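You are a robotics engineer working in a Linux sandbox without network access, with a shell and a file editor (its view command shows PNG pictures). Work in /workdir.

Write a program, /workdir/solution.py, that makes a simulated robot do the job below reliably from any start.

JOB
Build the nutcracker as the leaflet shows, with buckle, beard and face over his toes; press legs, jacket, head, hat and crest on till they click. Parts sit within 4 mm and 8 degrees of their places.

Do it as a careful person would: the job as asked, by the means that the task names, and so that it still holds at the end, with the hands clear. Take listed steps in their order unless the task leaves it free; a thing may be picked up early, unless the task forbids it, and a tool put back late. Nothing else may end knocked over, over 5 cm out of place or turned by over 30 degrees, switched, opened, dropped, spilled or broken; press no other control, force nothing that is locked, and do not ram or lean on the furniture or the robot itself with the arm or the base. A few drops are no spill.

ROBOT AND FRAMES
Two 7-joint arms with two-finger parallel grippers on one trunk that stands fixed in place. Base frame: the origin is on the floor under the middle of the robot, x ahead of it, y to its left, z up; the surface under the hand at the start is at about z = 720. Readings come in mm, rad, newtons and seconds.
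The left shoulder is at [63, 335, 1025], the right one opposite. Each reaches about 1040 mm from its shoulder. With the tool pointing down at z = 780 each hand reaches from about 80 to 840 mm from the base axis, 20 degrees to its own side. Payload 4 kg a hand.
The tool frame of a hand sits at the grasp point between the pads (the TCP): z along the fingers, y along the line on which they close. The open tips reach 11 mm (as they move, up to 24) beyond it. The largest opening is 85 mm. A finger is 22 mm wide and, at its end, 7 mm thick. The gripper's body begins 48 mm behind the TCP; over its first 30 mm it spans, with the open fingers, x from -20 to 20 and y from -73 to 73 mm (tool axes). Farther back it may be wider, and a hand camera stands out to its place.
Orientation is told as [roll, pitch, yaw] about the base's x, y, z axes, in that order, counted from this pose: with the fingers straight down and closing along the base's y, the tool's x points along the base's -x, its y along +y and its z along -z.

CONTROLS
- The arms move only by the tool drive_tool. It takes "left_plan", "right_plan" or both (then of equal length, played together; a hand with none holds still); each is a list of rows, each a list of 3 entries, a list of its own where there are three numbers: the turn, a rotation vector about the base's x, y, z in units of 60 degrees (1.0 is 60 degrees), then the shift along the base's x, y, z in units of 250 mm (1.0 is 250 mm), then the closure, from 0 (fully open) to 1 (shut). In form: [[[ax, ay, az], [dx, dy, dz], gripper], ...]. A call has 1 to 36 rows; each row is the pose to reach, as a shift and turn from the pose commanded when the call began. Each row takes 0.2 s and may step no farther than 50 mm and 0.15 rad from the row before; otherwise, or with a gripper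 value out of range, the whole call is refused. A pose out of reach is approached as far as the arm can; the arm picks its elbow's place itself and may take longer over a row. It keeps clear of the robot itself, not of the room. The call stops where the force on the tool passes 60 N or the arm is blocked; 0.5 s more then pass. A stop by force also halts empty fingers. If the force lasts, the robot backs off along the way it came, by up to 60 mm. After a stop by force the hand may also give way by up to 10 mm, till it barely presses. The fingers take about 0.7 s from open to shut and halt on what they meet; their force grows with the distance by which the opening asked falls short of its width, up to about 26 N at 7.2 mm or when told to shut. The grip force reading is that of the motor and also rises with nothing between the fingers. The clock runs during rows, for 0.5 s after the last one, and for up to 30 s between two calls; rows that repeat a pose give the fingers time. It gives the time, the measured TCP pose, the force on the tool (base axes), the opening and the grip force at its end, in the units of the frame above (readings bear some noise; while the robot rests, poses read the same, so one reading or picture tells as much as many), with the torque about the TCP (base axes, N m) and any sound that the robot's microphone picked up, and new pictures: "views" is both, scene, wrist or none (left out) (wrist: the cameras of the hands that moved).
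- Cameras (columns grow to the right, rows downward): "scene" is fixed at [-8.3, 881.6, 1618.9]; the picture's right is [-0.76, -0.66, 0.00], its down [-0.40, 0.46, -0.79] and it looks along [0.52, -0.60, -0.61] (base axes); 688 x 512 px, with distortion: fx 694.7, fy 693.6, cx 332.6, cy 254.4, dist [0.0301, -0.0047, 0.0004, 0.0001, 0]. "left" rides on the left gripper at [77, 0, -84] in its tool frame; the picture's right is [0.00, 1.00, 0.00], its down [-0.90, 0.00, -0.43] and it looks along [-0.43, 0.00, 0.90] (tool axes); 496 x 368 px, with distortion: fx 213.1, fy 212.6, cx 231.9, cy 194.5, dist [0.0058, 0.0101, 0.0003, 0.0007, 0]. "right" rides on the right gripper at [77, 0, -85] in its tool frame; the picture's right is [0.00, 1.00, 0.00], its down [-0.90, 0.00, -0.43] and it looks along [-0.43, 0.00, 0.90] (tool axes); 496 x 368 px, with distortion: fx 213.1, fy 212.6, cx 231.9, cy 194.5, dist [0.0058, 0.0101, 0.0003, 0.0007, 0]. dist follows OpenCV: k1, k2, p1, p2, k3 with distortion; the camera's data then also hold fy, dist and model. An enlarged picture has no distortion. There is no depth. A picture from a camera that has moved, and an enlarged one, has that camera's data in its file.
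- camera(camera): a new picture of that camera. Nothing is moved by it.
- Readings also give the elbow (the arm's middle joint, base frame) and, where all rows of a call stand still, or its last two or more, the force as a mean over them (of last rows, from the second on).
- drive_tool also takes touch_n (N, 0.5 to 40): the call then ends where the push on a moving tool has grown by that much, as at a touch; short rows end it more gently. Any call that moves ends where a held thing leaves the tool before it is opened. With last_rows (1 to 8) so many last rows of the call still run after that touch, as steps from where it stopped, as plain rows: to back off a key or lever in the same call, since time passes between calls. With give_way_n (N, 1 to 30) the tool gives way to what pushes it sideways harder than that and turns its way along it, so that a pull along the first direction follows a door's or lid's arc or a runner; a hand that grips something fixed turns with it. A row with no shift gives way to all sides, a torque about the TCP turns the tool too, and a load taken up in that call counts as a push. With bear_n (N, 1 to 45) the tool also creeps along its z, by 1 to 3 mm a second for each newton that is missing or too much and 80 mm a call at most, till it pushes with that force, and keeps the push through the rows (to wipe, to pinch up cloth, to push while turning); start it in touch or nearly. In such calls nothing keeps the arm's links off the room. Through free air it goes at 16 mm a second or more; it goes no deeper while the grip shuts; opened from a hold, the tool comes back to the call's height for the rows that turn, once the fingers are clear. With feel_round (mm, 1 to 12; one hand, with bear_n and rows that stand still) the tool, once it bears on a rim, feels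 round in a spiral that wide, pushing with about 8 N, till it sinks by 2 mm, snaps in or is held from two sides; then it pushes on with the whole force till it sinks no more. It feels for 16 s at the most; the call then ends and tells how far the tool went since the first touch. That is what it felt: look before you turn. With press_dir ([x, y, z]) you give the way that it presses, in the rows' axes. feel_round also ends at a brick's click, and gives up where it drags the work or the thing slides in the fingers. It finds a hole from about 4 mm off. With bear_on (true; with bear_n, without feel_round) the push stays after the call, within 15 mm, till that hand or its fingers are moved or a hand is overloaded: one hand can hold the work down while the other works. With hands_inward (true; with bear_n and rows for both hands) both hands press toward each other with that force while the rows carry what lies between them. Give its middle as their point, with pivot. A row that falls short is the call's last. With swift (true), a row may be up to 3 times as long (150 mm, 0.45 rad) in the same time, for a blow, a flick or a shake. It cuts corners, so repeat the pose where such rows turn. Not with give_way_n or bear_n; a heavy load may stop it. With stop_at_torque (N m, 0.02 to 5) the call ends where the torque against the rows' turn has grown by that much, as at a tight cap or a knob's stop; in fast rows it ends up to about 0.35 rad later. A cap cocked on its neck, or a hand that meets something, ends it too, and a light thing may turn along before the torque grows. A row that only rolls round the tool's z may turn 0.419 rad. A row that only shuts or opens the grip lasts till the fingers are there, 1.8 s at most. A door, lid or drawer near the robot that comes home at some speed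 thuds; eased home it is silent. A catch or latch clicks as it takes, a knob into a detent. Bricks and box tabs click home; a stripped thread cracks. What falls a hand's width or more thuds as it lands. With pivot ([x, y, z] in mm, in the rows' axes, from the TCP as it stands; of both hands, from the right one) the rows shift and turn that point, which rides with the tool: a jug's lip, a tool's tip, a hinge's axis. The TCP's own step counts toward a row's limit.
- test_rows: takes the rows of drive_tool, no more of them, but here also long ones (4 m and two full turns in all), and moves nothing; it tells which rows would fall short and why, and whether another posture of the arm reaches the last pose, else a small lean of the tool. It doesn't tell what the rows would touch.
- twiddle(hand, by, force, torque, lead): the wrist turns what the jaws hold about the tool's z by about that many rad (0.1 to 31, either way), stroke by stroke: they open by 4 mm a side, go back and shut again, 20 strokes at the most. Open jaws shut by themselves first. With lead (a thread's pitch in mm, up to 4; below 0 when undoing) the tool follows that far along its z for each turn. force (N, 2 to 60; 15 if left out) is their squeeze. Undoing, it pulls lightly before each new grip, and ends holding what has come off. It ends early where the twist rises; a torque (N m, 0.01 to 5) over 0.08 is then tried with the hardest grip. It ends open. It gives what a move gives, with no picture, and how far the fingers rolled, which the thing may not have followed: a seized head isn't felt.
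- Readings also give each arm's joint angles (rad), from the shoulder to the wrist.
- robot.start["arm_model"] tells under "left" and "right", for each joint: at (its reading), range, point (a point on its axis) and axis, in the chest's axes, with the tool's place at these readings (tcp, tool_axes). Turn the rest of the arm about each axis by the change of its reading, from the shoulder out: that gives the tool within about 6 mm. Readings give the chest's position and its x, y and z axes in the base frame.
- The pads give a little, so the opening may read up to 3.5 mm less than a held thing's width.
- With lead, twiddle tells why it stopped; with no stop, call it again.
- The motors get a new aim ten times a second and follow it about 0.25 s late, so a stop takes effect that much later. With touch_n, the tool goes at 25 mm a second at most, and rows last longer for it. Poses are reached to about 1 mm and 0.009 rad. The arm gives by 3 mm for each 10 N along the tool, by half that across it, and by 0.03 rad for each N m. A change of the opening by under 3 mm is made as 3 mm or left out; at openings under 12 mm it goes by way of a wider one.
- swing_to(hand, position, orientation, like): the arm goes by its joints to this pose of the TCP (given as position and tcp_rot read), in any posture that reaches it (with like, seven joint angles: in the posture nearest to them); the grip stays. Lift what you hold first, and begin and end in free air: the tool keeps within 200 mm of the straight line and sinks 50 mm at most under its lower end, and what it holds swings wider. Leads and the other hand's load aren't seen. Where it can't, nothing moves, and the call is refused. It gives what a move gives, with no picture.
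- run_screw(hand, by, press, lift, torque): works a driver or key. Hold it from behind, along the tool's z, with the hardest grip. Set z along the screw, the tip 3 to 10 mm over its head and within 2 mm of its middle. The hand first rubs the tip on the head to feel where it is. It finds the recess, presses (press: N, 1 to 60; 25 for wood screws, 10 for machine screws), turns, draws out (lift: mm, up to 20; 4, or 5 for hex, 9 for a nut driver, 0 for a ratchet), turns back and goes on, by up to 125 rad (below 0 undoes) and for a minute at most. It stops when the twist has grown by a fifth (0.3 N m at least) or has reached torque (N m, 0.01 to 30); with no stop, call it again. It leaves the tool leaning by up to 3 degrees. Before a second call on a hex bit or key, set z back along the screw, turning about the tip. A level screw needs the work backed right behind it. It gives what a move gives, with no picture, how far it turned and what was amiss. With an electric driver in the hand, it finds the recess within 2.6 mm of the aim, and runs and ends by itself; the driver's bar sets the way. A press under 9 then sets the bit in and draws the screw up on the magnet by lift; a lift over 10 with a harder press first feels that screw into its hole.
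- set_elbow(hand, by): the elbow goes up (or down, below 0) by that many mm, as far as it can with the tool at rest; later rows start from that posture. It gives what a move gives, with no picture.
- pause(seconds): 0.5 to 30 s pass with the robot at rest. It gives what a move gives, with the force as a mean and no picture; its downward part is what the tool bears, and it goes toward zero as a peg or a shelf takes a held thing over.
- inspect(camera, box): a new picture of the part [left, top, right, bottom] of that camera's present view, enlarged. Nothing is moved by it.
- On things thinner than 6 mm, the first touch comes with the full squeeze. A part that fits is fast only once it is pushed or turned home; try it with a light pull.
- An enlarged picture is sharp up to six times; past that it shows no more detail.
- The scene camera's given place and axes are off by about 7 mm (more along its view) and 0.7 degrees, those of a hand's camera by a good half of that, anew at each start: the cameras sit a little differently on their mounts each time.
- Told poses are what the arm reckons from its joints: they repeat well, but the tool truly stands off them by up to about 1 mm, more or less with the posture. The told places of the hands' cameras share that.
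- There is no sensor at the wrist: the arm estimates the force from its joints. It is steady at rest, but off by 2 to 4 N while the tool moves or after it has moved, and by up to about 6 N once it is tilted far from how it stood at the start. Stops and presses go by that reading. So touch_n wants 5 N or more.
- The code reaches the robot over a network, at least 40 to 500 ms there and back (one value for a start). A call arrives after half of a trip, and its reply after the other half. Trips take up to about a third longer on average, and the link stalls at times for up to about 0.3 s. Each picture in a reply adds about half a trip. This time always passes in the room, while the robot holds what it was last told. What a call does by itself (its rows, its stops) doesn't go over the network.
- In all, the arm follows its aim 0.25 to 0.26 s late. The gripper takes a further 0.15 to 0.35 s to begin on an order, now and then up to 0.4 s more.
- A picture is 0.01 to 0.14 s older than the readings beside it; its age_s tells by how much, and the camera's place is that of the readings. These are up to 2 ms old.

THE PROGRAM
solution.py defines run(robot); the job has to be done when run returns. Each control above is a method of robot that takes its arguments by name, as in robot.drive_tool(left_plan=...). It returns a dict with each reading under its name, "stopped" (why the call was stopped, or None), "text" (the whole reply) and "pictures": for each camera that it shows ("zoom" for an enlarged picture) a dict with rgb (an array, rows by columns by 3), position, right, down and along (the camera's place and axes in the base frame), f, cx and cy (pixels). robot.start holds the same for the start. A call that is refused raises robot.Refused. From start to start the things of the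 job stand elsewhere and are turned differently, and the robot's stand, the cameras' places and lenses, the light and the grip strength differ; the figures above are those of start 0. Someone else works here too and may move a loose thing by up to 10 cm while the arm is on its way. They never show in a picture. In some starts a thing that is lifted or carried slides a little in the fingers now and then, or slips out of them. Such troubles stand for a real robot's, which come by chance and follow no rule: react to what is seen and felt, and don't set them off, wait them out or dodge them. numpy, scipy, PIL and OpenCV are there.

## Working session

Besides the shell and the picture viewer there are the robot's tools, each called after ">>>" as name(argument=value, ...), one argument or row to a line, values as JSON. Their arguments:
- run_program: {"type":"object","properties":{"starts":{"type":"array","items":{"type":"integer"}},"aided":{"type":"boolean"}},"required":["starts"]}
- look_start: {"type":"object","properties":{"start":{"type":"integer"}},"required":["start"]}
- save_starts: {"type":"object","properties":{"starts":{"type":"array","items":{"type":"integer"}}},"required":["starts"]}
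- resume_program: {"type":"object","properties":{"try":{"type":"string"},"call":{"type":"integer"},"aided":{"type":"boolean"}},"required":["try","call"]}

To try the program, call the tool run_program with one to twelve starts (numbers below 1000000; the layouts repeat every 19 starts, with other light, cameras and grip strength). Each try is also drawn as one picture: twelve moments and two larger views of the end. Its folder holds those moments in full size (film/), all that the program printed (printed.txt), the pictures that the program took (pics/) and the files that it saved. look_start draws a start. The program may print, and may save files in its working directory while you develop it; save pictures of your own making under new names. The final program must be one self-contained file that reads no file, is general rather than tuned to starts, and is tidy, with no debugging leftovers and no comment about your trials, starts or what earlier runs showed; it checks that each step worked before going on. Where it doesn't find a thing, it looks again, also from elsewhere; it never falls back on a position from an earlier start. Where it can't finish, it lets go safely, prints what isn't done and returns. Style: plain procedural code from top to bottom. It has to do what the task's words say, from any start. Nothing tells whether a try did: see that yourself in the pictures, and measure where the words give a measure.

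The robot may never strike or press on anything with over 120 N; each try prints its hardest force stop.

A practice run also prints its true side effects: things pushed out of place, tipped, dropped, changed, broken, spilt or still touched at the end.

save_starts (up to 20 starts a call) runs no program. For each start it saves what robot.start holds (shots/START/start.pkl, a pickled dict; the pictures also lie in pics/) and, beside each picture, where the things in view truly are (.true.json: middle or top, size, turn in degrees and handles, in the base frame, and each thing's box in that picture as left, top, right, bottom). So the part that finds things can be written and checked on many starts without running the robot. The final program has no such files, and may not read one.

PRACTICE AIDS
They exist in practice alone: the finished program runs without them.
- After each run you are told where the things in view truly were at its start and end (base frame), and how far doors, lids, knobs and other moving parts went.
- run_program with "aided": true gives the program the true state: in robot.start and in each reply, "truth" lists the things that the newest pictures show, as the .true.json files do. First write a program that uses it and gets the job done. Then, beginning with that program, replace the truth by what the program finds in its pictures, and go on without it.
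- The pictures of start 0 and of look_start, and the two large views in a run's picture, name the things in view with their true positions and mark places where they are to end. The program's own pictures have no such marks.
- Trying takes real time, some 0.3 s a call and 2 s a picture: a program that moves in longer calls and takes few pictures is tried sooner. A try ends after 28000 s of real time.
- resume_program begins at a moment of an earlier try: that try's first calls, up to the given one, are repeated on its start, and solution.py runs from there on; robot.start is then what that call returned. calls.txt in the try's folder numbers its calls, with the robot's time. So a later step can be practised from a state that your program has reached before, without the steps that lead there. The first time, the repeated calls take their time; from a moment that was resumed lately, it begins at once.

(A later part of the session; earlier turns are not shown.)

```bash
cd /workdir; cat src/c_arm.py
```

```text
# ---------------------------------------------------------------- what the program knows

JOB = Bag()
HANDS = {}
DOWN = frame(np.diag([-1.0, 1.0, -1.0]))
UPPER_ARM, FOREARM, WRIST_TO_TCP = 420.8, 314.4, 309.5


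class GiveUp(Exception):
    pass


def begin(robot):
    vars(JOB).update(robot=robot, reply=robot.start, table=720.0, poses={}, placed={}, shunned=[], grips={}, top=None,
                     fallen=set(), cramped=False, clicked=False)
    for name, side in (('left', 1), ('right', -1)):
        picture = robot.start['pictures'][name]
        hand = HANDS[name] = Bag(name=name, side=side, shoulder=np.array([61, 333 * side, 1025.0]), opening=85.0,
                                 eye_error=np.eye(4), doubt=6, gain=np.array([1.04, 1, 0.95]), load=None, hold=None)
        hand.lens = view_of(picture, hand.eye_error, hand.gain)
        hand.mount = inverse(tool(hand)) @ hand.lens.told


def kind_of(name):
    return name.split()[0]


def model_of(name):
    return MODELS[kind_of(name)]


def reading(hand, what):
    return np.array(JOB.reply[f'{hand.name}_{what}'], float)


def tool(hand):
    return frame(Rot.from_euler('xyz', reading(hand, 'tcp_rot')).as_matrix(), reading(hand, 'position')) @ DOWN


def riders_of(name):
    """The parts that sit on the plinth or still on the board, with their places there."""
    if name != 'board':
        return JOB.placed if name == 'plinth' else {}
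    return {part: seat for part, seat in ON_BOARD.items()
            if part not in JOB.poses or apart(JOB.poses[part], JOB.poses['board'] @ seat)[0] < 15}


def set_pose(name, pose):
    """Notes where a thing is; what sits on it goes with it."""
    riders = riders_of(name)
    JOB.poses[name] = pose if name in STEPS else levelled(pose)
    JOB.poses.update({part: JOB.poses[name] @ place for part, place in riders.items()})


# ---------------------------------------------------------------- reach and clearance

def tip(gap):
    """How far the finger tips stand beyond the TCP at this opening."""
    return np.sqrt(57.15 ** 2 - (gap / 2 - 5) ** 2) - 32.1


def hand_boxes(gap):
    """The hand as boxes (x from, to, y from, to, z from, to) in the tool frame, each mirrored in y."""
    g, t = gap / 2, tip(gap)
    wide = max(g + 36, 70)
    knuckle = -47 - 11 * ramp(gap, 66, 35)
    return np.array([[-11, 11, g, g + 7.5, t - 38, t], [-8, 8, g, g + 14, t - 40, t - 6],
                     [-20, 20, 0.6 * g, g + 35, -60, t - 39], [-20, 20, -wide, wide, -90, knuckle],
                     [-20, 20, -min(g + 46, wide), min(g + 46, wide), -70, -47],
                     [-27, 27, -39, 39, -230, -88], [-38, 38, -27, 27, -230, -99], [-54, -29, -18, 18, -120, -82],
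                     [37, 98, -14, 14, -124, -81], [0, 80, -47, 47, -172, -137], [-52, 52, -52, 52, -360, -230]])


def load_boxes(name):
    return np.array([np.c_[rings.min((0, 1)), rings.max((0, 1))].ravel()
                     for colour, rings in SHAPES[kind_of(name)] if colour != 'hole'])


def box_distance(poses, boxes, points, mirror=True):
    """For each pose, the least distance from its boxes to the points (below 0 where they overlap)."""
    middles, halves = np.float32(boxes[:, ::2] + boxes[:, 1::2]) / 2, np.float32(boxes[:, 1::2] - boxes[:, ::2]) / 2
    low, high = (middles - halves).min(0) - 40, (middles + halves).max(0) + 40
    out = np.full(len(poses), 40.0)
    for i, pose in enumerate(np.float32(poses)):
        local = pose[:3, :3].T @ points.T - (pose[:3, 3] @ pose[:3, :3])[:, None]
        if mirror:
            local[1] = np.abs(local[1])
        local = local[:, ((local > low[:, None]) & (local < high[:, None])).all(0)]
        if local.size:
            out[i] = min(40, (np.abs(local - middles[:, :, None]) - halves[:, :, None]).max(1).min())
    return out


def above_table(poses, boxes):
    """How far the lowest corner of the boxes stands above the table."""
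    up = poses[..., 2, :3].copy()
    up[..., 1] = -np.abs(up[..., 1])
    lowest = np.minimum(up[..., None, :] * boxes[..., ::2], up[..., None, :] * boxes[..., 1::2]).sum(-1).min(-1)
    return poses[..., 2, 3] + lowest - JOB.table


def solids_besides(name):
    return [solid for other, pose in JOB.poses.items() if other != name for solid in moved_solids(model_of(other).solids, pose)]


def obstacles(without=None):
    """Points on everything that stands on the table."""
    clouds = [np.array([[0, 0, 0]])]
    for name, pose in JOB.poses.items():
        if name != without:
            model = model_of(name)
            every = max(1, round((4.5 / SPACING.get(kind_of(name), 2)) ** 2))
            clouds.append(apply(pose, np.vstack([model.skin[::every], model.edge[model.sharp][::3]])))
    points = np.vstack(clouds)
    points = np.float32(points[np.abs(points[:, 2] - JOB.table) > 0.5])
    return Bag(points=points, tree=cKDTree(points))


def posture(hand, poses):
    """The arm with its elbow up: wrist and elbow, stretch, wrist bend, the forearm's roll and the whole roll."""
    fingers = poses[..., :3, 2]
    wrist = poses[..., :3, 3] - WRIST_TO_TCP * fingers
    stretch, out = norm(wrist - hand.shoulder), unit(wrist - hand.shoulder)
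    along = np.clip((UPPER_ARM ** 2 - FOREARM ** 2 + stretch ** 2) / (2 * stretch), 0, UPPER_ARM - 0.5)[..., None]
    hinge = unit(np.cross(UP, out))
    lift = np.sqrt(UPPER_ARM ** 2 - along ** 2) * np.cross(out, hinge)
    forearm = unit(wrist - hand.shoulder - along * out - lift)
    across = np.cross(hinge, forearm)
    cosine = np.sum(forearm * fingers, -1)
    closing = poses[..., :3, 1]
    closing = closing - (np.sum(closing * forearm, -1) / (1.0001 + cosine))[..., None] * (forearm + fingers)
    return Bag(wrist=wrist, hub=hand.shoulder + along * out, lift=lift, hinge=hinge, stretch=stretch,
               bend=np.arccos(cosine.clip(-1, 1)),
               roll=np.arctan2(np.sum(fingers * hinge, -1), np.sum(fingers * across, -1)),
               twist=np.arctan2(np.sum(closing * across, -1), -np.sum(closing * hinge, -1)))


def overreach(arm):
    """By about how many mm the arm is too folded, too stretched or too bent at the wrist."""
    return np.max([290 - arm.stretch, arm.stretch - 733.5, 200 * (arm.bend - 1.95)], 0)


def in_reach(arm):
    return overreach(arm) < 0


def wrap(angle):
    return (angle + np.pi) % (2 * np.pi) - np.pi


def effort(hand, poses):
    """How awkward the poses are for the arm; endless where it can't reach them, or a little above them."""
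    arm = posture(hand, poses)
    raised = norm(arm.wrist + 30 * UP - hand.shoulder)
    cost = (1.2 * ramp(raised, 660, 730) ** 2 + ramp(arm.bend, 1.6, 1.95) + 0.3 * ramp(arm.bend, 0.4, 0.1)
            + 0.5 * ramp(np.abs(wrap(arm.twist - arm.roll)), 2.2, np.pi) + 0.5 * ramp(np.abs(arm.roll), 1.2, 2.2)
            + 0.4 * np.arccos(-poses[..., 2, 2].clip(-1, 1)) ** 2 + ramp(arm.hub[..., 2] + arm.lift[..., 2], 1425, 1445))
    failures = sum((np.sum(poses[..., :3, :3] * pose[:3, :3], (-1, -2)) > 2.8) & (norm(poses[..., :3, 3] - pose[:3, 3]) < 45)
                   for shunned_hand, pose in JOB.shunned if shunned_hand is hand)
    fair = in_reach(arm) & (raised < 733) & (poses[..., 2, 2] < 0.2) & (hand.side * arm.wrist[..., 1] > -180)
    return np.where(fair & (failures < 3), cost + 2 * failures, np.inf)


def near_edge(poses):
    """How near the table's front edge a part is at these poses, where it could fall to the floor."""
    return 2 * ramp(poses[..., 0, 3], 680, 450)


def clearance(hand, poses, gap, cloud, loaded=False):
    """The least room around the hand, its forearm and, if loaded, what it holds."""
    boxes = hand_boxes(gap)
    room = np.minimum(box_distance(poses, boxes, cloud.points), above_table(poses, boxes))
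    if loaded:
        room = np.minimum(room, box_distance(poses @ hand.hold, load_boxes(hand.load), cloud.points, mirror=False))
        corners = apply(hand.hold, model_of(hand.load).corners)
        room = np.minimum(room, (poses[:, 2, :3] @ corners.T).min(1) + poses[:, 2, 3] - JOB.table)
    arm = posture(hand, poses)
    sideways = norm(arm.lift)[:, None] * arm.hinge
    elbows = np.array([arm.hub + arm.lift * np.cos(a) + sideways * np.sin(a) for a in (-0.9, 0, 0.9)])
    spots = np.array([arm.wrist + (elbows - arm.wrist) * share for share in (0.2, 0.45, 0.7, 1)])
    return np.minimum(room, cloud.tree.query(spots, distance_upper_bound=100)[0].min((0, 1)) - 55)


# ---------------------------------------------------------------- moving

def between(start, end, turns=0, step=20, angle=0.12):
    """Poses from after start up to end: a straight shift, the shortest swing and a roll with extra whole turns."""
    axis = np.cross(start[:3, 2], end[:3, 2])
    swing = unit(axis) * np.arctan2(norm(axis), start[:3, 2] @ end[:3, 2])
    roll = rotvec((spin(swing) @ start[:3, :3]).T @ end[:3, :3])[2] + 2 * np.pi * turns
    way = end[:3, 3] - start[:3, 3]
    count = int(np.ceil(max(norm(way) / step, np.hypot(norm(swing), roll) / angle, 1)))
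    shares = np.arange(1, count + 1)[:, None] / count
    poses = np.tile(np.eye(4), (count, 1, 1))
    poses[:, :3, :3] = spin(shares * swing) @ start[:3, :3] @ spin(shares * roll * UP)
    poses[:, :3, 3] = start[:3, 3] + shares * way
    return poses


def rows_of(hand, start, poses):
    """The poses as rows; a turn goes on counting past half a circle."""
    rows, before = [], np.zeros(3)
    for pose in poses:
        short = rotvec(pose[:3, :3] @ start[:3, :3].T)
        before = min(short, short - 2 * np.pi * unit(short), key=lambda vector: norm(vector - before))
        rows.append([(before / np.radians(60)).tolist(), ((pose[:3, 3] - start[:3, 3]) / 250).tolist(),
                     float(np.clip(1 - hand.opening / 85, 0, 1))])
    return {f'{hand.name}_plan': rows}


def drive(hand, poses, **options):
    """Plays the poses as rows. Tells whether all were reached with no stop."""
    start, poses = tool(hand), list(poses)
    while poses:
        count = next((i for i, pose in enumerate(poses) if i == 36 or apart(start, pose)[1] > 150), len(poses))
        JOB.reply = JOB.robot.drive_tool(**rows_of(hand, start, poses[:count]), **options)
        JOB.clicked |= 'snap' in JOB.reply['text']
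        if JOB.reply['stopped'] or 'as far as the arm can' in JOB.reply['text']:
            if 'left the tool' in JOB.reply['text']:
                JOB.reply = JOB.robot.pause(seconds=1)       # the empty fingers are still closing
            return False
        start, poses = poses[count - 1], poses[count:]
    return True


def slide(hand, pose, step=20, **options):
    """A short straight move."""
    return drive(hand, [*between(tool(hand), pose, step=step, angle=0.08), pose], **options)


def settle(hand, pose, point=np.zeros(3)):
    """Nudges the hand until this point of the tool frame stands where the pose has it."""
    for share in (1, 0.7, 0.7, 0.7):
        now = tool(hand)
        miss = apply(pose, point) - apply(now, point)
        if apart(now, pose)[1] > 0.8:
            slide(hand, pose)
        elif norm(miss * [1, 1, 0.5]) > 0.8:
            slide(hand, shift(miss * share) @ now)


def ease_off(hand):
    """Takes back the push that stays after a touch or a press, with which the next move would plunge."""
    height = tool(hand)[2, 3]
    for _ in range(5):
        push = reading(hand, 'force')[2] - hand.idle_force
        if push > 2 and tool(hand)[2, 3] < height + 0.8:
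            slide(hand, shift(0.62 * push * UP) @ tool(hand))


def touch_down(hand, pose):
    """Goes slowly from free air down to this pose, or till the hand meets something."""
    hand.idle_force = reading(hand, 'force')[2]
    slide(hand, pose, step=2.5, touch_n=7.5)
    ease_off(hand)


def press(hand, force, rows, **options):
    drive(hand, rows, bear_n=force, press_dir=[0, 0, -1], **options)
    ease_off(hand)


def fingers(hand, opening):
    hand.opening = opening
    drive(hand, [tool(hand)])
    return float(reading(hand, 'finger_gap'))


def reachable(hand, poses):
    """Asks the robot whether the arm can follow these poses from where it stands."""
    picked = np.unique(np.linspace(0, len(poses) - 1, min(len(poses), 36)).round().astype(int))
    try:
        return 'every row is in reach' in JOB.robot.test_rows(**rows_of(hand, tool(hand), np.array(poses)[picked]))['text']
    except JOB.robot.Refused:
        return False


def ways_out(hand, pose, room, margin, wanted):
    """About so many chains of straight moves from this pose into the open, nowhere more cramped than there."""
    home, ahead = unit((hand.shoulder - pose[:3, 3]) * [1, 1, 0]), np.eye(3)[0]
    usual = [UP + ahead, 0.2 * UP + ahead] if hand.load else []
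    usual += [UP, UP + 0.5 * home, -pose[:3, 2], UP + 1.5 * home, 0.2 * UP + home]
    around = [apply(turn('z', heading), home) + rise * UP for heading in range(0, 360, 30) for rise in (0.1, 1)]
    chain, reached, roots = [pose], [], []
    found = [chain] if room(pose[None])[0] >= margin and in_reach(posture(hand, pose)) else []
    for _ in range(5):
        least, strain = min(room(chain[-1][None])[0] - 1, margin), max(overreach(posture(hand, chain[-1])), 0)
        for directions in (usual, around):
            for direction in unit(np.array(directions)):
                poses = np.array([shift(direction * far) @ chain[-1] for far in np.r_[7, 15:330:15]])
                rooms, beyond = np.full(len(poses), -np.inf), overreach(posture(hand, poses))
                for part in np.split(np.arange(len(poses)), [2, 8]):
                    rooms[part] = np.where(beyond[part] < strain, room(poses[part]), -np.inf)
                    if rooms[part].min() < least:
                        break
                good = np.cumprod(rooms >= least) > 0
                found += [chain + [out] for out in poses[good & (rooms >= margin) & (beyond < 0)][::3]]
                reached += [(chain + [out], spare) for out, spare in zip(poses[good], rooms[good])]
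            if len(found) >= wanted:
                return found
        if not reached:
            break
        roots.append(chain[-1][:3, 3])
        chain = max(reached, key=lambda end: 20 * min(end[1], margin) + norm(end[0][-1][:3, 3] - roots).min())[0]
    return found


def burden(hand, stops):
    """The length of the way through these poses; a load counts the more, the higher and nearer the edge it goes."""
    steps = norm(np.diff(stops[:, :3, 3], axis=0))
    if hand.load:
        held = np.linspace(stops[:-1], stops[1:], 5) @ hand.hold
        steps *= 1 + np.mean(near_edge(held) * (held[..., 2, 3] - JOB.table + 50) / 25, 0)
    return steps.sum()


def routes(hand, goal):
    """Yields clear routes to the goal, the shortest first: the poses out of the start's surroundings, the extra
    turns on the way across, and the poses into the goal's."""
    start, cloud = tool(hand), obstacles(hand.load)
    gap = max(hand.opening, reading(hand, 'finger_gap'))
    joints = reading(hand, 'joint angles')
    rolled = hand.side * (joints[6] + joints[4])

    def room(poses):
        return clearance(hand, poses, gap, cloud, hand.load is not None)

    def length(chains):
        return burden(hand, np.array(chains[0] + chains[1]))

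    if room(goal[None])[0] < -2.5:
        return
    twists = [np.unwrap(np.r_[rolled, posture(hand, between(start, goal, turns)).twist])[-1] for turns in (0, -1, 1)]
    roll = np.clip(posture(hand, goal).roll, -1.6, 1.6)
    windings = sorted((abs(twist - roll) - 0.5 * (turns == 0), turns) for twist, turns in zip(twists, (0, -1, 1)))
    for margin, wanted in ((22, 8), (10, 8), (8, 150)):
        outs, ins = [ways_out(hand, pose, room, margin, wanted) for pose in (start, goal)]
        pairs = sorted(product(outs[::1 + len(outs) // 80], [chain[::-1] for chain in ins[::1 + len(ins) // 80]]), key=length)
        for _, turns in windings[:2]:
            given = 0
            for out, into in pairs[:20] + pairs[20::1 + len(pairs) // (100 + wanted)]:
                poses = between(out[-1], into[0], turns)
                if (in_reach(posture(hand, poses)).all() and room(poses[2::5]).min(initial=40) >= margin
                        and room(poses).min() >= margin):
                    yield out, turns, into
                    given += 1
                    if given == 2:
                        break


def along(stops, step, angle, turns=0):
    """Poses that lead through the stops, with a halt at each."""
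    return [pose for start, end in zip(stops, stops[1:]) if turns or max(apart(start, end)) > 0.01
            for pose in [*between(start, end, turns, step, angle), end]]


def travel(hand, goal, then=()):
    """Goes to the goal by a clear route, provided that the arm can go on from there through the poses in then."""
    other = HANDS['left' if hand.name == 'right' else 'right']
    mine, theirs = [other.side * np.r_[pose[1, 3], posture(hand, pose).wrist[1]] for pose in (goal, tool(other))]
    if theirs.min() - mine.max() < 400 and apart(tool(other), park_pose(other))[0] > 30:
        park(other)
    for out, turns, into in routes(hand, goal):
        across = [out[-1], into[0]]
        if reachable(hand, along(out, 40, 0.2) + along(across, 40, 0.2, turns) + along(into, 40, 0.2) + [goal, *then]):
            speed = (45, 0.14) if hand.load else (75, 0.3)
            poses = along(out, 30, 0.12) + along(across, *speed, turns) + along(into, 30, 0.12)
            return drive(hand, poses + [goal], swift=hand.load is None)
    return False


def park_pose(hand):
    return shift(430, 600 * hand.side, 1000) @ turn('y', -5) @ turn('z', 180) @ DOWN


def tangled(hand):
    """Whether the arm has wound itself into a posture that hems it in."""
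    joints = reading(hand, 'joint angles')
    return abs(joints[0]) > 2 or joints[1] < 0 or abs(joints[2]) > 1.8 or abs(joints[4]) > 2 or joints[5] < 0


def park(hand):
    """Takes the hand out of the other's way, and untangles its arm."""
    pose = park_pose(hand)
    if travel(hand, pose) and not tangled(hand):
        return
    if apart(tool(hand), pose)[0] > 100 and not travel(hand, frame(tool(hand)[:3, :3], pose[:3, 3])):
        raise GiveUp(f'the {hand.name} arm finds no way back')
    angles = Rot.from_matrix((pose @ DOWN)[:3, :3]).as_euler('xyz')
    with suppress(JOB.robot.Refused):
        JOB.reply = JOB.robot.swing_to(hand=hand.name, position=pose[:3, 3].tolist(), orientation=angles.tolist(),
                                       like=[-0.7, 0.3, 0, 1.7, 0, 1.1, 0.7])


def within_reach(hand, pose):
    """The pose, drawn toward the shoulder as far as the arm needs."""
    arm = posture(hand, pose)
    return shift(unit((hand.shoulder - arm.wrist) * [1, 1, 0]) * max(0, arm.stretch - 720) * 1.15) @ pose
```

```bash
cd /workdir; cat src/d_look.py
```

```text
# ---------------------------------------------------------------- looking for things

SURE, LIKELY = 0.75, 0.62
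ALIKE = {'leg': 1, 'hat': 1, 'crest': 1, 'staff': 1, 'skirt': 90}       # degrees after which a part looks the same
ROLL_STEP = {'leg': 360, 'hat': 360, 'crest': 360, 'staff': 360, 'skirt': 30, 'jacket': 22.5, 'head': 15, 'arm': 45}
TELLTALE = {'plinth': ('green', 30), 'leg': ('gold', 6), 'skirt': ('red', 15), 'belt': ('gold', 4), 'jacket': ('red', 20),
            'arm': ('red', 9), 'head': ('skin', 13), 'hat': ('blue', 15), 'crest': ('gold', 6),
            'staff': ('gold', 7)}       # a colour and the size of its patch
HANG = 3       # degrees by which an arm hangs inward
ON_BOARD = {'leg 1': shift(60, -85, 21), 'leg 2': shift(60, -25, 21), 'belt': shift(-45, 5, 21),
            'staff': shift(-40, -55, 5), 'arm 1': shift(33.3, 75, 110) @ turn('y', HANG),
            'arm 2': shift(-33.3, 75, 110) @ turn('z', 180) @ turn('y', HANG)}
LOOSE = ['hat', 'jacket', 'skirt', 'head', 'crest']


def blockers(hand, pose, point, radius, without):
    """The solids of the hand, its load and the other things that could stand between its camera and the point."""
    gap = reading(hand, 'finger_gap')
    normals = np.repeat(np.eye(3), 2, 0) * np.tile([-1, 1], 3)[:, None]
    solids = [np.c_[normals, box * np.tile([-1, 1], 3)] for box in hand_boxes(gap)[:5]]
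    solids = moved_solids(solids, pose) + moved_solids(solids[:3], pose @ np.diag([1, -1, 1, 1]))
    eye = apply(pose, hand.mount[:3, 3])
    line = np.linspace(eye, point, 30)
    for name, where in JOB.poses.items():
        model, where = model_of(name), pose @ hand.hold if name == hand.load else where
        if name not in without and norm(line - apply(where, model.middle)).min() < model.radius + radius:
            solids += moved_solids(model.solids, where)
    return solids


def snap(hand, points=None, margin=0, without=()):
    """A picture from the hand's camera, enlarged to the points and so many mm round them."""
    lens = hand.lens
    lens.pose = tool(hand) @ hand.mount @ hand.eye_error
    middle = half = lens.size / 2
    if points is not None:
        pixels, local = project(lens, points)
        extent = np.ptp(pixels, axis=0) + 2 * margin * lens.f / max(local[:, 2].min(), 50)
        half = half * np.clip(max(extent / lens.size), 1 / 6, 1)
        middle = np.clip((pixels.min(0) + pixels.max(0)) / 2, half, lens.size - half)
    reply = JOB.robot.inspect(camera=hand.name, box=np.r_[middle - half, middle + half].round().astype(int).tolist())
    view = view_of(reply['pictures']['zoom'], hand.eye_error, hand.gain)
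    if points is not None:
        view.blockers = blockers(hand, tool(hand), points.mean(0), norm(np.ptp(points, axis=0)) / 2, without)
    return view


def ray(view, pixels):
    return np.concatenate([(pixels - view.centre) / view.f, np.ones_like(pixels[..., :1])], -1) @ view.pose[:3, :3].T


def at_height(view, pixels, height):
    rays = ray(view, pixels)
    return view.pose[:3, 3] + rays * (height - view.pose[2, 3]) / np.minimum(rays[..., 2:], -1e-3)


def support(name, point):
    """The height of what a loose thing would rest on at this point."""
    for base, half, height in (('board', (85, 115), 21), ('plinth', (65, 47), 24)):
        if name in STEPS and base in JOB.poses:
            if (np.abs(apply(inverse(JOB.poses[base]), point)[:2]) < half).all():
                return JOB.table + height
    return JOB.table


def standing(kind):
    """How a thing stands on the plane z = 0; an arm does so upside down, on its epaulette."""
    return shift(0, 0, 6.2) @ turn('y', 180) if kind == 'arm' else np.eye(4)


def resting_poses(name):
    """Every way in which the thing can rest on the plane z = 0 about the origin."""
    kind = kind_of(name)
    step = 5 if kind in ('board', 'plinth', 'staff') else 10
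    yaws = [] if kind == 'staff' else [0] if ALIKE.get(kind) == 1 else range(0, ALIKE.get(kind, 360), step)
    rolls = np.arange(0, 360 if kind != 'skirt' else 90, ROLL_STEP[kind]) if kind in ROLL_STEP else []
    lies = [pose for roll in rolls for pose in lying(kind, roll)[:1 + (name in JOB.fallen)]]
    return ([turn('z', yaw) @ standing(kind) for yaw in yaws]
            + [turn('z', yaw) @ pose for pose in lies for yaw in range(0, 360, step if len(lies) < 4 else 15)])


def leaning_poses(name):
    """The thing about the origin, tipped every way, with its lowest point on the plane z = 0."""
    kind, model = kind_of(name), model_of(name)
    step = {'staff': 6, 'leg': 10}.get(kind, 15)
    poses = [turn('z', yaw) @ turn('y', pitch) @ turn('z', roll) @ shift(-model.middle * UP)
             for pitch in range(step, 150, step) for yaw in np.arange(0, 360, step / np.sin(np.radians(pitch)))
             for roll in np.arange(0, ALIKE.get(kind, 360), ROLL_STEP.get(kind, 30))]
    return [shift(-apply(pose, model.corners)[:, 2].min() * UP) @ pose for pose in poses]


def or_leaning(name, view, fit, floor=None):
    """This fit or, where a fallen part matches the picture clearly better so, one in which it leans on something."""
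    model = model_of(name)
    if name in JOB.fallen and 0.4 < fit.quality < 0.85:
        pixel = project(view, apply(fit.pose, model.middle * UP))[0]
        floor = floor or min(support(name, corner) for corner in apply(fit.pose, model.corners[::7]))
        hubs = [(pose, apply(pose, model.middle * UP)) for pose in leaning_poses(name)]
        guesses = [shift(at_height(view, pixel, floor + hub[2]) - hub) @ pose for pose, hub in hubs]
        guesses = [pose for pose, _ in best_shifts(model, view, guesses, (12, 12, 0), 2)[:100]]
        other = locate(model, view, guesses, (0, 0, 0), 2, (8, 8, 5, 8, 8, 8), np.eye(3), tries=7, keep=10)
        fit = other if other.quality > fit.quality + 0.08 else fit
    return fit


def mistaken(name, pose):
    """Whether a part at this pose would be inside another thing, which must have been taken for it."""
    model = model_of(name)
    return name in JOB.fallen and inside(solids_besides(name), apply(pose, model.skin[::5] - 2 * model.normal[::5])).mean() > 0.4


def in_sight(view, model, pose):
    """How far a fit can be trusted for the share of the thing that is in the picture and not covered, from 0 to 1."""
    points = apply(pose, model.skin[::5])
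    shown = in_picture(view, points)
    return ramp(shown.mean(), 0, 0.8) * ramp(np.mean(shown & ~hidden(view.blockers, points, view.pose[:3, 3])), 0.1, 0.6)


def faceless(name, eye):
    """Whether this is the head and an eye at this point of its frame sees only hair, which doesn't tell its turn."""
    return name == 'head' and unit(eye - 25 * UP)[1] > 0.25


def faced(pose, view, reach=180):
    """The head at about this pose, turned by so many degrees at most as its face or the lack of it clearly tells;
    and whether the face shows."""
    angles = np.r_[0:180:3, -180:0:3]
    face, whole = [np.array([evidence(model, pose @ turn('z', angle), view) for angle in angles]) for model in (FACE, MODELS['head'])]
    scores = ranking(face, 0.5, 0.25)
    totals = np.where(np.abs(angles) <= reach, scores + 0.4 * ranking(whole), -np.inf)
    best = totals.argmax()
    shows = scores[best] > 0.07
    if abs(angles[best]) > 5 and totals[best] > totals[0] + 0.04 and (shows or scores[0] < -0.05):
        pose = refine(MODELS['head'], pose @ turn('z', angles[best]), view, np.eye(3), np.array([1.5, 1.5, 0.5, 1, 1, 1]), 2)
    return pose, shows


def buckled(pose, view):
    """The belt at about this pose, turned a little where its buckle and its square hole clearly tell so."""
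    poses = [pose @ turn('z', angle) for angle in np.r_[0:25:2, -24:0:2]]
    scores = ranking(np.array([evidence(MODELS['belt'], other, view) for other in poses]))
    return poses[scores.argmax()] if scores.max() > scores[0] + 0.03 else pose


def turned_like(old, pose, step):
    """The pose, turned about its z by whole steps of so many degrees till it is nearest to the old one."""
    offset = old[:3, :3].T @ pose[:3, :3]
    angle = np.degrees(np.arctan2(offset[0, 1] - offset[1, 0], offset[0, 0] + offset[1, 1]))
    return pose @ turn('z', step * round(angle / step))


def nearest_alike(name, pose, old, view, reach=180):
    """Of the poses in which the part looks the same in this view, the one turned least from the old one."""
    pose, shows = faced(pose, view, reach) if name == 'head' else (buckled(pose, view) if name == 'belt' else pose, False)
    blind = not shows and faceless(name, apply(inverse(old), view.pose[:3, 3]))
    return turned_like(old, pose, 1 if blind else ALIKE.get(kind_of(name), 360))


def about(point, rotation):
    return shift(point) @ rotation @ shift(-point)


def rest_slack(name):
    """How far a resting part may be off: along, across and up, then rolled, tipped and turned."""
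    leans = {'leg': 0.6, 'arm': 0.5, 'staff': 1.5} if name in riders_of('board') else {'leg': 0.6, 'arm': 2.5}
    lean = leans.get(kind_of(name), 0.3)
    return 5, 5, 1.0 if lean > 1 else 0.25, lean, lean, 8


def patches(name, view):
    """Pixels at which the thing's telltale colour stands out on the table, the strongest first."""
    colour, size = TELLTALE[kind_of(name)]
    pixels = np.float32(np.dstack(np.meshgrid(*map(np.arange, view.size))))
    ground = at_height(view, pixels, JOB.table + 20)
    weight = np.float32((np.abs(ground[..., :2] - [735, 50]) < [255, 750]).all(-1))
    for other, pose in sorted(JOB.poses.items(), key=lambda item: item[0] != 'board'):
        if other not in (name, 'plinth') and all(other != hand.load for hand in HANDS.values()):
            outline, local = project(view, apply(pose, model_of(other).corners))
            if local[:, 2].min() > 20:
                hull = cv2.convexHull(np.int32(outline.round()))
                fade = (0.4 if colour in ('gold', 'skin') else 1) if other == 'board' else 0
                cv2.fillConvexPoly(weight, hull, fade)
                cv2.polylines(weight, [hull], True, fade, 5)
    spread = size / pixel_size(view, at_height(view, view.centre, JOB.table))
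    like = view.like[..., COLOURS.index(colour)] * (ramp(view.rgb.max(2), 70, 170) if colour in ('gold', 'skin') else 1)
    strength = cv2.GaussianBlur(like * weight, (0, 0), spread) - cv2.GaussianBlur(like * (weight > 0), (0, 0), 3 * spread)
    peaks = np.argwhere((strength == maximum_filter(strength, int(4 * spread) + 3)) & (strength > 0.03))
    return np.float64(sorted(peaks, key=lambda peak: -strength[tuple(peak)])).reshape(-1, 2)[:6, ::-1]


def leads(name, model, view):
    """The poses of the thing that best agree with a wide picture, each with its rough score."""
    rests = resting_poses(name)
    if kind_of(name) not in TELLTALE:
        spots = np.array([[750, y, JOB.table] for y in range(-600, 601, 200)])
        return [best_shifts(model, view, [shift(spot) @ pose for pose in rests], (200, 110, 0), 10)[0]
                for spot in spots[in_picture(view, spots)]]
    colour, size = TELLTALE[kind_of(name)]
    rests = rests[::1 + len(rests) // 150]
    marks = [apply(pose, model_of(name).skin[model_of(name).colour == COLOURS.index(colour)].mean(0)) for pose in rests]
    found = []
    for pixel in patches(name, view):
        floor = support(name, at_height(view, pixel, JOB.table + 30))
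        guesses = [shift(at_height(view, pixel, floor + mark[2]) - mark) @ pose for pose, mark in zip(rests, marks)]
        found.append(best_shifts(model, view, guesses, (10 + size, 10 + size, 0), 2 + size / 10)[0])
    return found


def find_leaflet(views):
    """Looks for the front of the leaflet's foot, a long bright outline on the table. Tells whether it stands out."""
    ground = np.mgrid[500:1000:3, -700:700:3, :1].T[0] + JOB.table * UP
    rises = np.zeros((3, *ground.shape[:2]))
    for view in views:
        shade = np.log(sample(view.rgb, project(view, ground)[0]).max(-1) + 10)
        by_y, by_x = np.gradient(np.where(in_picture(view, ground), shade, np.nan))
        rises = np.fmax(rises, ramp(np.array([by_x, by_y, -by_y]), 0.02, 0.12))
    rises = [cv2.blur(cv2.dilate(rise, np.ones((2, 2))), (3, 3)) for rise in rises]
    rims = [np.linspace(*ends) for ends in (((-210, 0, 0), (210, 0, 0), 140), ((210, 0, 0), (210, 70, 0), 35),
                                            ((-210, 0, 0), (-210, 70, 0), 35))]
    options = []
    for yaw in range(-120, -59):
        met = 0
        for rise, rim in zip(rises, rims):
            kernel = np.zeros((151, 151))
            np.add.at(kernel, tuple(np.int32(apply(turn('z', yaw), rim) / 3 + 75.5).T[1::-1]), 1 / 210)
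            met = met + cv2.filter2D(rise, -1, kernel, borderType=cv2.BORDER_CONSTANT)
        options.append((met.max(), yaw, met.argmax()))
    met, yaw, index = max(options)
    if met > 0.7:
        set_pose('leaflet', shift(ground.reshape(-1, 3)[index]) @ turn('z', yaw))
    return met > 0.7


def find(name, overviews):
    """Looks closely at the best leads in these (hand, picture) pairs. Tells whether the thing is there."""
    if name == 'leaflet':
        return find_leaflet([view for _, view in overviews])
    riders = riders_of(name)
    model, rests = with_riders(name, riders), resting_poses(name)
    ranked = sorted(((score, pose, hand) for hand, view in overviews for pose, score in leads(name, model, view)),
                    key=lambda lead: -lead[0])
    if name in riders_of('board'):
        ranked = [(2, JOB.poses[name], hand) for hand, view in overviews if in_picture(view, JOB.poses[name][:3, 3])] + ranked
    best, size = Bag(quality=0), model_of(name).radius
    for score, pose, hand in ranked[:4]:
        if best.quality > SURE and score < 0.9 * ranked[0][0]:
            break
        view = snap(hand, apply(pose, model.corners), 15 + size / 5, without=[name, *riders])
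        hub = model_of(name).middle * UP
        under = shift(*apply(pose, hub)[:2], support(name, apply(pose, hub)))
        guesses = [pose] + [under @ rest for rest in rests if size < 100]
        slack = np.maximum(rest_slack(name) if size < 100 else (10, 10, 0.3, 0.3, 0.3, 8), hand.doubt * np.eye(6)[2])
        fit = locate(model, view, guesses, (8 + size / 10, 8 + size / 10, 0), 1 + size / 40, slack, tries=6)
        fit = or_leaning(name, view, fit)
        fit.pose = faced(fit.pose, view)[0] if name == 'head' else fit.pose
        fit.quality *= in_sight(view, model, fit.pose) * (not mistaken(name, fit.pose))
        best = max(best, fit, key=lambda option: option.quality)
    if best.quality > LIKELY:
        set_pose(name, best.pose)
    return best.quality > LIKELY


def with_riders(name, riders):
    """One model of a thing and all that sits on it."""
    return merged([(model_of(name), np.eye(4))] + [(model_of(rider), place) for rider, place in riders.items()])


def overview(hand, y, x=575, tilt=28):
    """A wide picture of the table from above its near edge, or None where the hand can't get there."""
    pose = shift(x, y, 1025) @ turn('y', -tilt) @ turn('z', 180) @ DOWN
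    if hand.load is None:
        hand.opening = 85
    if clearance(hand, pose[None], 85, obstacles(hand.load), hand.load is not None)[0] > 15 and travel(hand, pose):
        return snap(hand)


def search_for(name):
    """Looks for the thing all over the table, from one place after another."""
    last = JOB.poses.get(name, np.eye(4))[1, 3]
    stands = [(hand, y * hand.side, x, tilt) for hand in HANDS.values()
              for y, x, tilt in ((300, 575, 28), (80, 540, 30), (440, 650, 28), (200, 650, 18))]
    for hand, y, x, tilt in sorted(stands, key=lambda stand: abs(stand[1] - last) + 2 * stand[2] + 300 * bool(stand[0].load)):
        view = overview(hand, y, x, tilt)
        if view and name in riders_of('board'):
            find('board', [(hand, view)])
        if view and find(name, [(hand, view)]):
            return
    raise GiveUp(f'the {name} is nowhere to be seen')


def balance(hand, view):
    """Takes the camera's colour cast from the grey of the table."""
    spots = np.mgrid[580:900:8, -500:600:8, :1].reshape(3, -1).T + JOB.table * UP
    colours = sample(view.rgb, project(view, spots[in_picture(view, spots)])[0])
    grey = colours[(np.ptp(colours, axis=1) < 0.3 * colours.max(1)) & (colours.max(1) > 30)]
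    hand.gain = np.median(grey / grey.mean(1, keepdims=True), axis=0) ** 0.85
    view.like = likeness(view.rgb / hand.gain)


def survey(names):
    views = [(hand, overview(hand, 300 * hand.side)) for hand in HANDS.values()]
    views = [(hand, view) for hand, view in views if view]
    for hand, view in views:
        balance(hand, view)
    for name in names:
        if not find(name, views):
            search_for(name)
            return survey(names[names.index(name) + 1:])


def viewpoints(hand, point, distance):
    """Tool poses whose camera has the point at this distance, clear of the fingers."""
    out = point - hand.shoulder
    outward = np.degrees(np.arctan2(out[1], out[0]))
    spot = apply(hand.mount, distance * unit(np.array([0, -0.12, 1])))
    return np.array([shift(point) @ turn('z', outward + side) @ turn('y', -tilt) @ turn('z', roll) @ DOWN @ shift(-spot)
                     for side, tilt in [(0, 0), (0, 20), (0, 40), (-50, 25), (50, 25), (-30, 45), (30, 45)]
                     for roll in range(0, 360, 20)])


def solve_eye(hand, shots, marks):
    """Fits the camera's true seat on the hand, and the plinth's place, to where its marks were seen."""
    start = JOB.poses['plinth']

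    def unpack(x):
        return frame(spin(x[3:6] / 500), x[:3]), start @ frame(spin(x[9] / 100 * UP), x[6:9])

    def misses(x):
        eye_error, plinth = unpack(x)
        out = [x[:6] / 5, [plinth[2, 3] - JOB.table]]
        for view, pixels in shots:
            view.pose = view.told @ eye_error
            seen, local = project(view, apply(plinth, marks))
            out.append(((seen - pixels) * local[:, 2:] / view.f / 0.3).ravel())
        return np.concatenate(out)

    result = least_squares(misses, np.zeros(10), loss='soft_l1')
    hand.eye_error, plinth = unpack(result.x)
    set_pose('plinth', plinth)
    return np.abs(result.fun[7:]).mean() * 0.3


def calibrate(hand):
    """Measures how the camera truly sits on the hand, from pictures of the plinth taken from different sides."""
    model = MODELS['plinth']
    marks = np.array([[x, y, 23] for x in (-65, 65) for y in (-47, 47)] + [[0, 0, 36]])
    shots, tried = [], []
    for distance in (250, 200, 260, 190, 230, 210, 250, 200, 240, 220, 200, 250):
        plinth = JOB.poses['plinth']
        centre = apply(plinth, 24 * UP)
        poses = viewpoints(hand, centre, distance)
        looks = unit(centre - (poses @ hand.mount)[:, :3, 3])
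        cost = effort(hand, poses) + 4 * ramp(-looks[:, 2], 0.8, 0.6)
        for earlier, look in tried:
            cost += 2 * ramp(np.sum(poses[:, :3, :3] * earlier[:3, :3], (1, 2)), 1.5, 3) + ramp(looks @ look, 0.75, 1)
        cost += 0.2 * ramp(np.sum(poses[:, :3, :3] * tool(hand)[:3, :3], (1, 2)), 3, -1)
        cost[(clearance(hand, poses, 85, obstacles()) < 30) | (above_table(poses, hand_boxes(85)) < 100)] = np.inf
        best = cost.argmin()
        tried.append((poses[best], looks[best]))
        if np.isinf(cost[best]) or not travel(hand, poses[best]):
            continue
        view = snap(hand, apply(plinth, model.corners), 16, without=['plinth'])
        guesses = [plinth @ turn('z', yaw) for yaw in (0, -4, 4, 180)]
        fit = locate(model, view, guesses, (15, 15, 9), 3, (10, 10, 10, 2, 2, 5), np.eye(3))
        if fit.quality < LIKELY:
            search_for('plinth')
            shots = []
            continue
        if apart(fit.pose, plinth)[1] > 90:
            set_pose('plinth', guesses[-1])
            shots = []
        pose = refine(model, fit.pose, view, np.eye(3), np.array([10, 10, 10, 3, 3, 3]), 1)
        shots.append((view, project(view, apply(pose, marks))[0]))
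        if solve_eye(hand, shots, marks) > 0.7:
            shots = shots[-1:]
            solve_eye(hand, shots, marks)
        if len(shots) == 5:
            hand.doubt = 0
            return JOB.poses['plinth'][2, 3]
    raise GiveUp(f'the {hand.name} camera could not be measured in')


def stand_to_see(hand, name, pose, sides):
    """Takes the camera to where it sees a part at this pose from about one of these sides. Tells whether it got there."""
    middle = model_of(name).middle
    poses = viewpoints(hand, apply(pose, middle), 170 + 1.2 * model_of(name).radius)
    eyes = unit(apply(inverse(pose), (poses @ hand.mount)[:, :3, 3]) - middle)
    astray = norm(eyes[:, None] - unit(np.array(sides, float))).min(1)
    cost = effort(hand, poses) + 3 * astray + 0.3 * ramp(np.sum(poses[:, :3, :3] * tool(hand)[:3, :3], (1, 2)), 3, -1)
    cost[(clearance(hand, poses, hand.opening, obstacles()) < 25) | (astray > 0.9)] = np.inf
    return any(np.isfinite(cost[i]) and travel(hand, poses[i]) for i in np.argsort(cost)[:6])


def simplest_fit(model, view, axes, *trials):
    """Of several searches, each given as (guesses, span, slack), the first that explains the picture about as well as any."""
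    best = Bag(quality=-1)
    for guesses, span, slack in trials:
        if best.quality < 0.86:
            fit = locate(model, view, guesses, span, 1.5, slack, axes, keep=len(trials[0][0]))
            best = fit if fit.quality > best.quality + 0.06 else best
    return best


def look_at_board(hand):
    model, old = MODELS['board'], JOB.poses['board']
    view = snap(hand, apply(old, model.corners), 15, without=['board'])
    guesses = [old @ turn('z', yaw) for yaw in (0, -3, 3)]
    fit = locate(model, view, guesses, (12, 12, 0), 1.5, (6, 6, 0.3, 0.15, 0.15, 3), keep=3)
    if fit.quality > LIKELY:
        set_pose('board', fit.pose)


def look_at_part(hand, name, thorough):
    """Measures a resting part from where the hand stands. Tells whether it is about where it was thought to be.

    The thin staff tells little of how far off it is, so the board is measured in its stead while it stands there.
    """
    model, old = model_of(name), JOB.poses[name]
    socketed = name == 'staff' and name in riders_of('board')
    if socketed and thorough:
        look_at_board(hand)
    middle = apply(old, model.middle * UP)
    span = 12 if thorough else 6
    view = snap(hand, apply(old, model.corners), span + 3, without=[name])
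    guesses = [about(middle, turn('z', yaw)) @ old for yaw in (0, -6, 6)]
    fit = locate(model, view, guesses, (span, span, 0), 1.5, rest_slack(name))
    if thorough and (name in LOOSE + ['belt'] or old[2, 2] < 0.7 or fit.quality < SURE):
        under = shift(middle[0], middle[1], support(name, middle))
        others = [under @ pose for pose in resting_poses(name) if (pose[2, 2] > 0.7) == (old[2, 2] > 0.7) or fit.quality < SURE]
        fit = or_leaning(name, view, locate(model, view, guesses + others, (span, span, 0), 2, rest_slack(name), tries=6))
    if fit.quality < LIKELY or mistaken(name, fit.pose) or (thorough and in_sight(view, model, fit.pose) < 0.2):
        return False
    JOB.poses[name] = nearest_alike(name, JOB.poses[name] if socketed and fit.pose[2, 2] > 0.7 else fit.pose, old, view)
    return True


def look_on_figure(hand, name, place):
    """Tells whether a part that fell over this place has stayed there, in it or on top of what carries it."""
    model, depth = model_of(name), STEPS[name][2]
    JOB.poses[name] = shift(depth * UP) @ place
    stand_to_see(hand, name, place, [(0.7, -1, 1.5), (-0.7, -1, 1.5)])
    view = snap(hand, apply(place, model.corners), 30, without=[name])
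    halfway = shift(depth / 2 * UP) @ place
    guesses = [halfway] + [shift(halfway[:3, 3]) @ pose for pose in resting_poses(name)]
    fit = locate(model, view, guesses, (18, 18, depth / 2 + 2), 2.5, (5, 5, 3, 5, 5, 8), np.eye(3), tries=6)
    fit = or_leaning(name, view, fit, place[2, 3])
    JOB.poses[name] = nearest_alike(name, fit.pose, place, view)
    return fit.quality * in_sight(view, model, fit.pose) > LIKELY + 0.05 and not mistaken(name, fit.pose)


def look_at_load(hand, lean=0):
    """Measures how the part sits in the fingers. Tells whether it could be made out there.

    It may be as it was, or have slid down or swung about the pads, or have shifted in any way. The staff would look
    the same after that, so it is left to the touch.
    """
    if hand.load == 'staff' or not still_held(hand):
        return still_held(hand)
    name, now = hand.load, tool(hand)
    model, old, axes = model_of(name), now @ hand.hold, now[:3, :3]
    view = snap(hand, apply(old, model.corners), 12, without=[name])
    pads = now @ shift(0, 0, tip(reading(hand, 'finger_gap')) - 12)
    sinking = unit(axes[:, 1] * axes[2, 1] - UP)

    def swung(axis, degrees):
        return pads @ turn(axis, degrees) @ inverse(pads)

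    steady = [swung('x', -lean * share) @ old for share in ((1, 0.8, 0.55, 0.3, 0) if lean else (0,))]
    slid = [shift(far * sinking) @ swung('y', swing) @ pose for pose in steady[::2]
            for far in (0, 2, 4, 6, 8, 11, 14, 18, -3, -6) for swing in sorted(range(-32, 33, 4), key=abs)]
    shifted = [swung('y', swing) @ swung(axis, degrees) @ old for swing in range(-40, 41, 10)
               for axis in 'xz' for degrees in (-20, -10, 0, 10, 20)]
    shifted += [old @ turn('z', roll) for roll in (-20, -12, -6, 6, 12, 20)]
    slack = (1, 0.7, 1, 2, 2, 1) if lean else (0.5, 0.5, 0.4, 0.5, 0.4, 0.7)
    best = simplest_fit(model, view, axes, (steady, (0, 0, 0), slack),
                        (slid, (0, 0, 0), (1, 0.7, 1.2, 2 if lean else 1, 2.5, 1)), (shifted, (12, 3, 12), (4, 2, 4, 5, 6, 5)))
    if best.quality > LIKELY:
        hand.hold = inverse(now) @ nearest_alike(name, best.pose, old, view, 24)
    return best.quality > LIKELY


def look_at_tip(hand, expected):
    """Where the tip of the held staff rests on the plinth, looked for in front of and behind the expected point."""
    away = unit((expected - apply(tool(hand), hand.mount[:3, 3])) * [1, 1, 0])
    axes = np.c_[away, np.cross(UP, away), UP]
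    feet = [expected + far * away for far in range(-24, 25, 8)]
    view = snap(hand, np.vstack([feet, feet + 12 * UP]), 7)
    view.blockers = []
    fit = max((locate(TIP, view, [frame(axes, foot)], (4, 1.5, 0), 0.5, (2, 1, 0.01, 0.1, 0.1, 0.1), axes, keep=0) for foot in feet),
              key=lambda option: option.quality)
    return fit.pose[:3, 3] if fit.quality > 0.8 else expected


def middle_of(name, pose):
    return pose @ shift(0, 0, min(model_of(name).middle[2], 40))


def sits_at(name, pose, wanted):
    """Whether a part at this pose is near enough to the wanted one; the staff may lean in its hole."""
    off, askew = apart(middle_of(name, pose), middle_of(name, wanted))
    return off < (9 if name == 'staff' else 3.5) and askew < 7


def look_at_place(hand, name, wanted):
    """Measures a part that has been put on, from elsewhere too if it seems amiss. Gives its pose, how much too high
    it is and whether it is near enough to the wanted pose; None if it isn't seen there."""
    model, hangs, miss = model_of(name), kind_of(name) == 'arm', None
    sides = [(0.4, 1, 0.7), (0.4, -1, 0.7), (1, 0, 0.7)] if hangs else [(0.7, -1, 0.9), (-0.7, -1, 0.9)]
    JOB.poses[name] = wanted
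    for look in range(3):
        if look or hangs:
            stand_to_see(hand, name, wanted, sides)
        view = snap(hand, apply(wanted, model.corners), 12, without=[name])
        fit = simplest_fit(model, view, np.eye(3), ([wanted], (0, 0, 0), (1.2, 1.2, 1.2, 1, 1, 2)),
                           ([shift(4 * UP) @ wanted], (4.5, 4.5, 7.5), (3, 3, 2, 2, 2, 4)))
        if fit.quality > LIKELY:
            pose = nearest_alike(name, fit.pose, wanted, view)
            high = (middle_of(name, pose) - middle_of(name, wanted))[2, 3]
            miss = Bag(pose=pose, high=high, right=sits_at(name, pose, wanted))
            if miss.right:
                break
        JOB.shunned.append((hand, tool(hand)))
    return miss


def still_held(hand):
    return reading(hand, 'finger_gap') > 4


def dangles(hand):
    """Whether the load has slipped till the closing fingers caught it again by a thin piece."""
    return still_held(hand) and reading(hand, 'finger_gap') < 0.75 * hand.width
```

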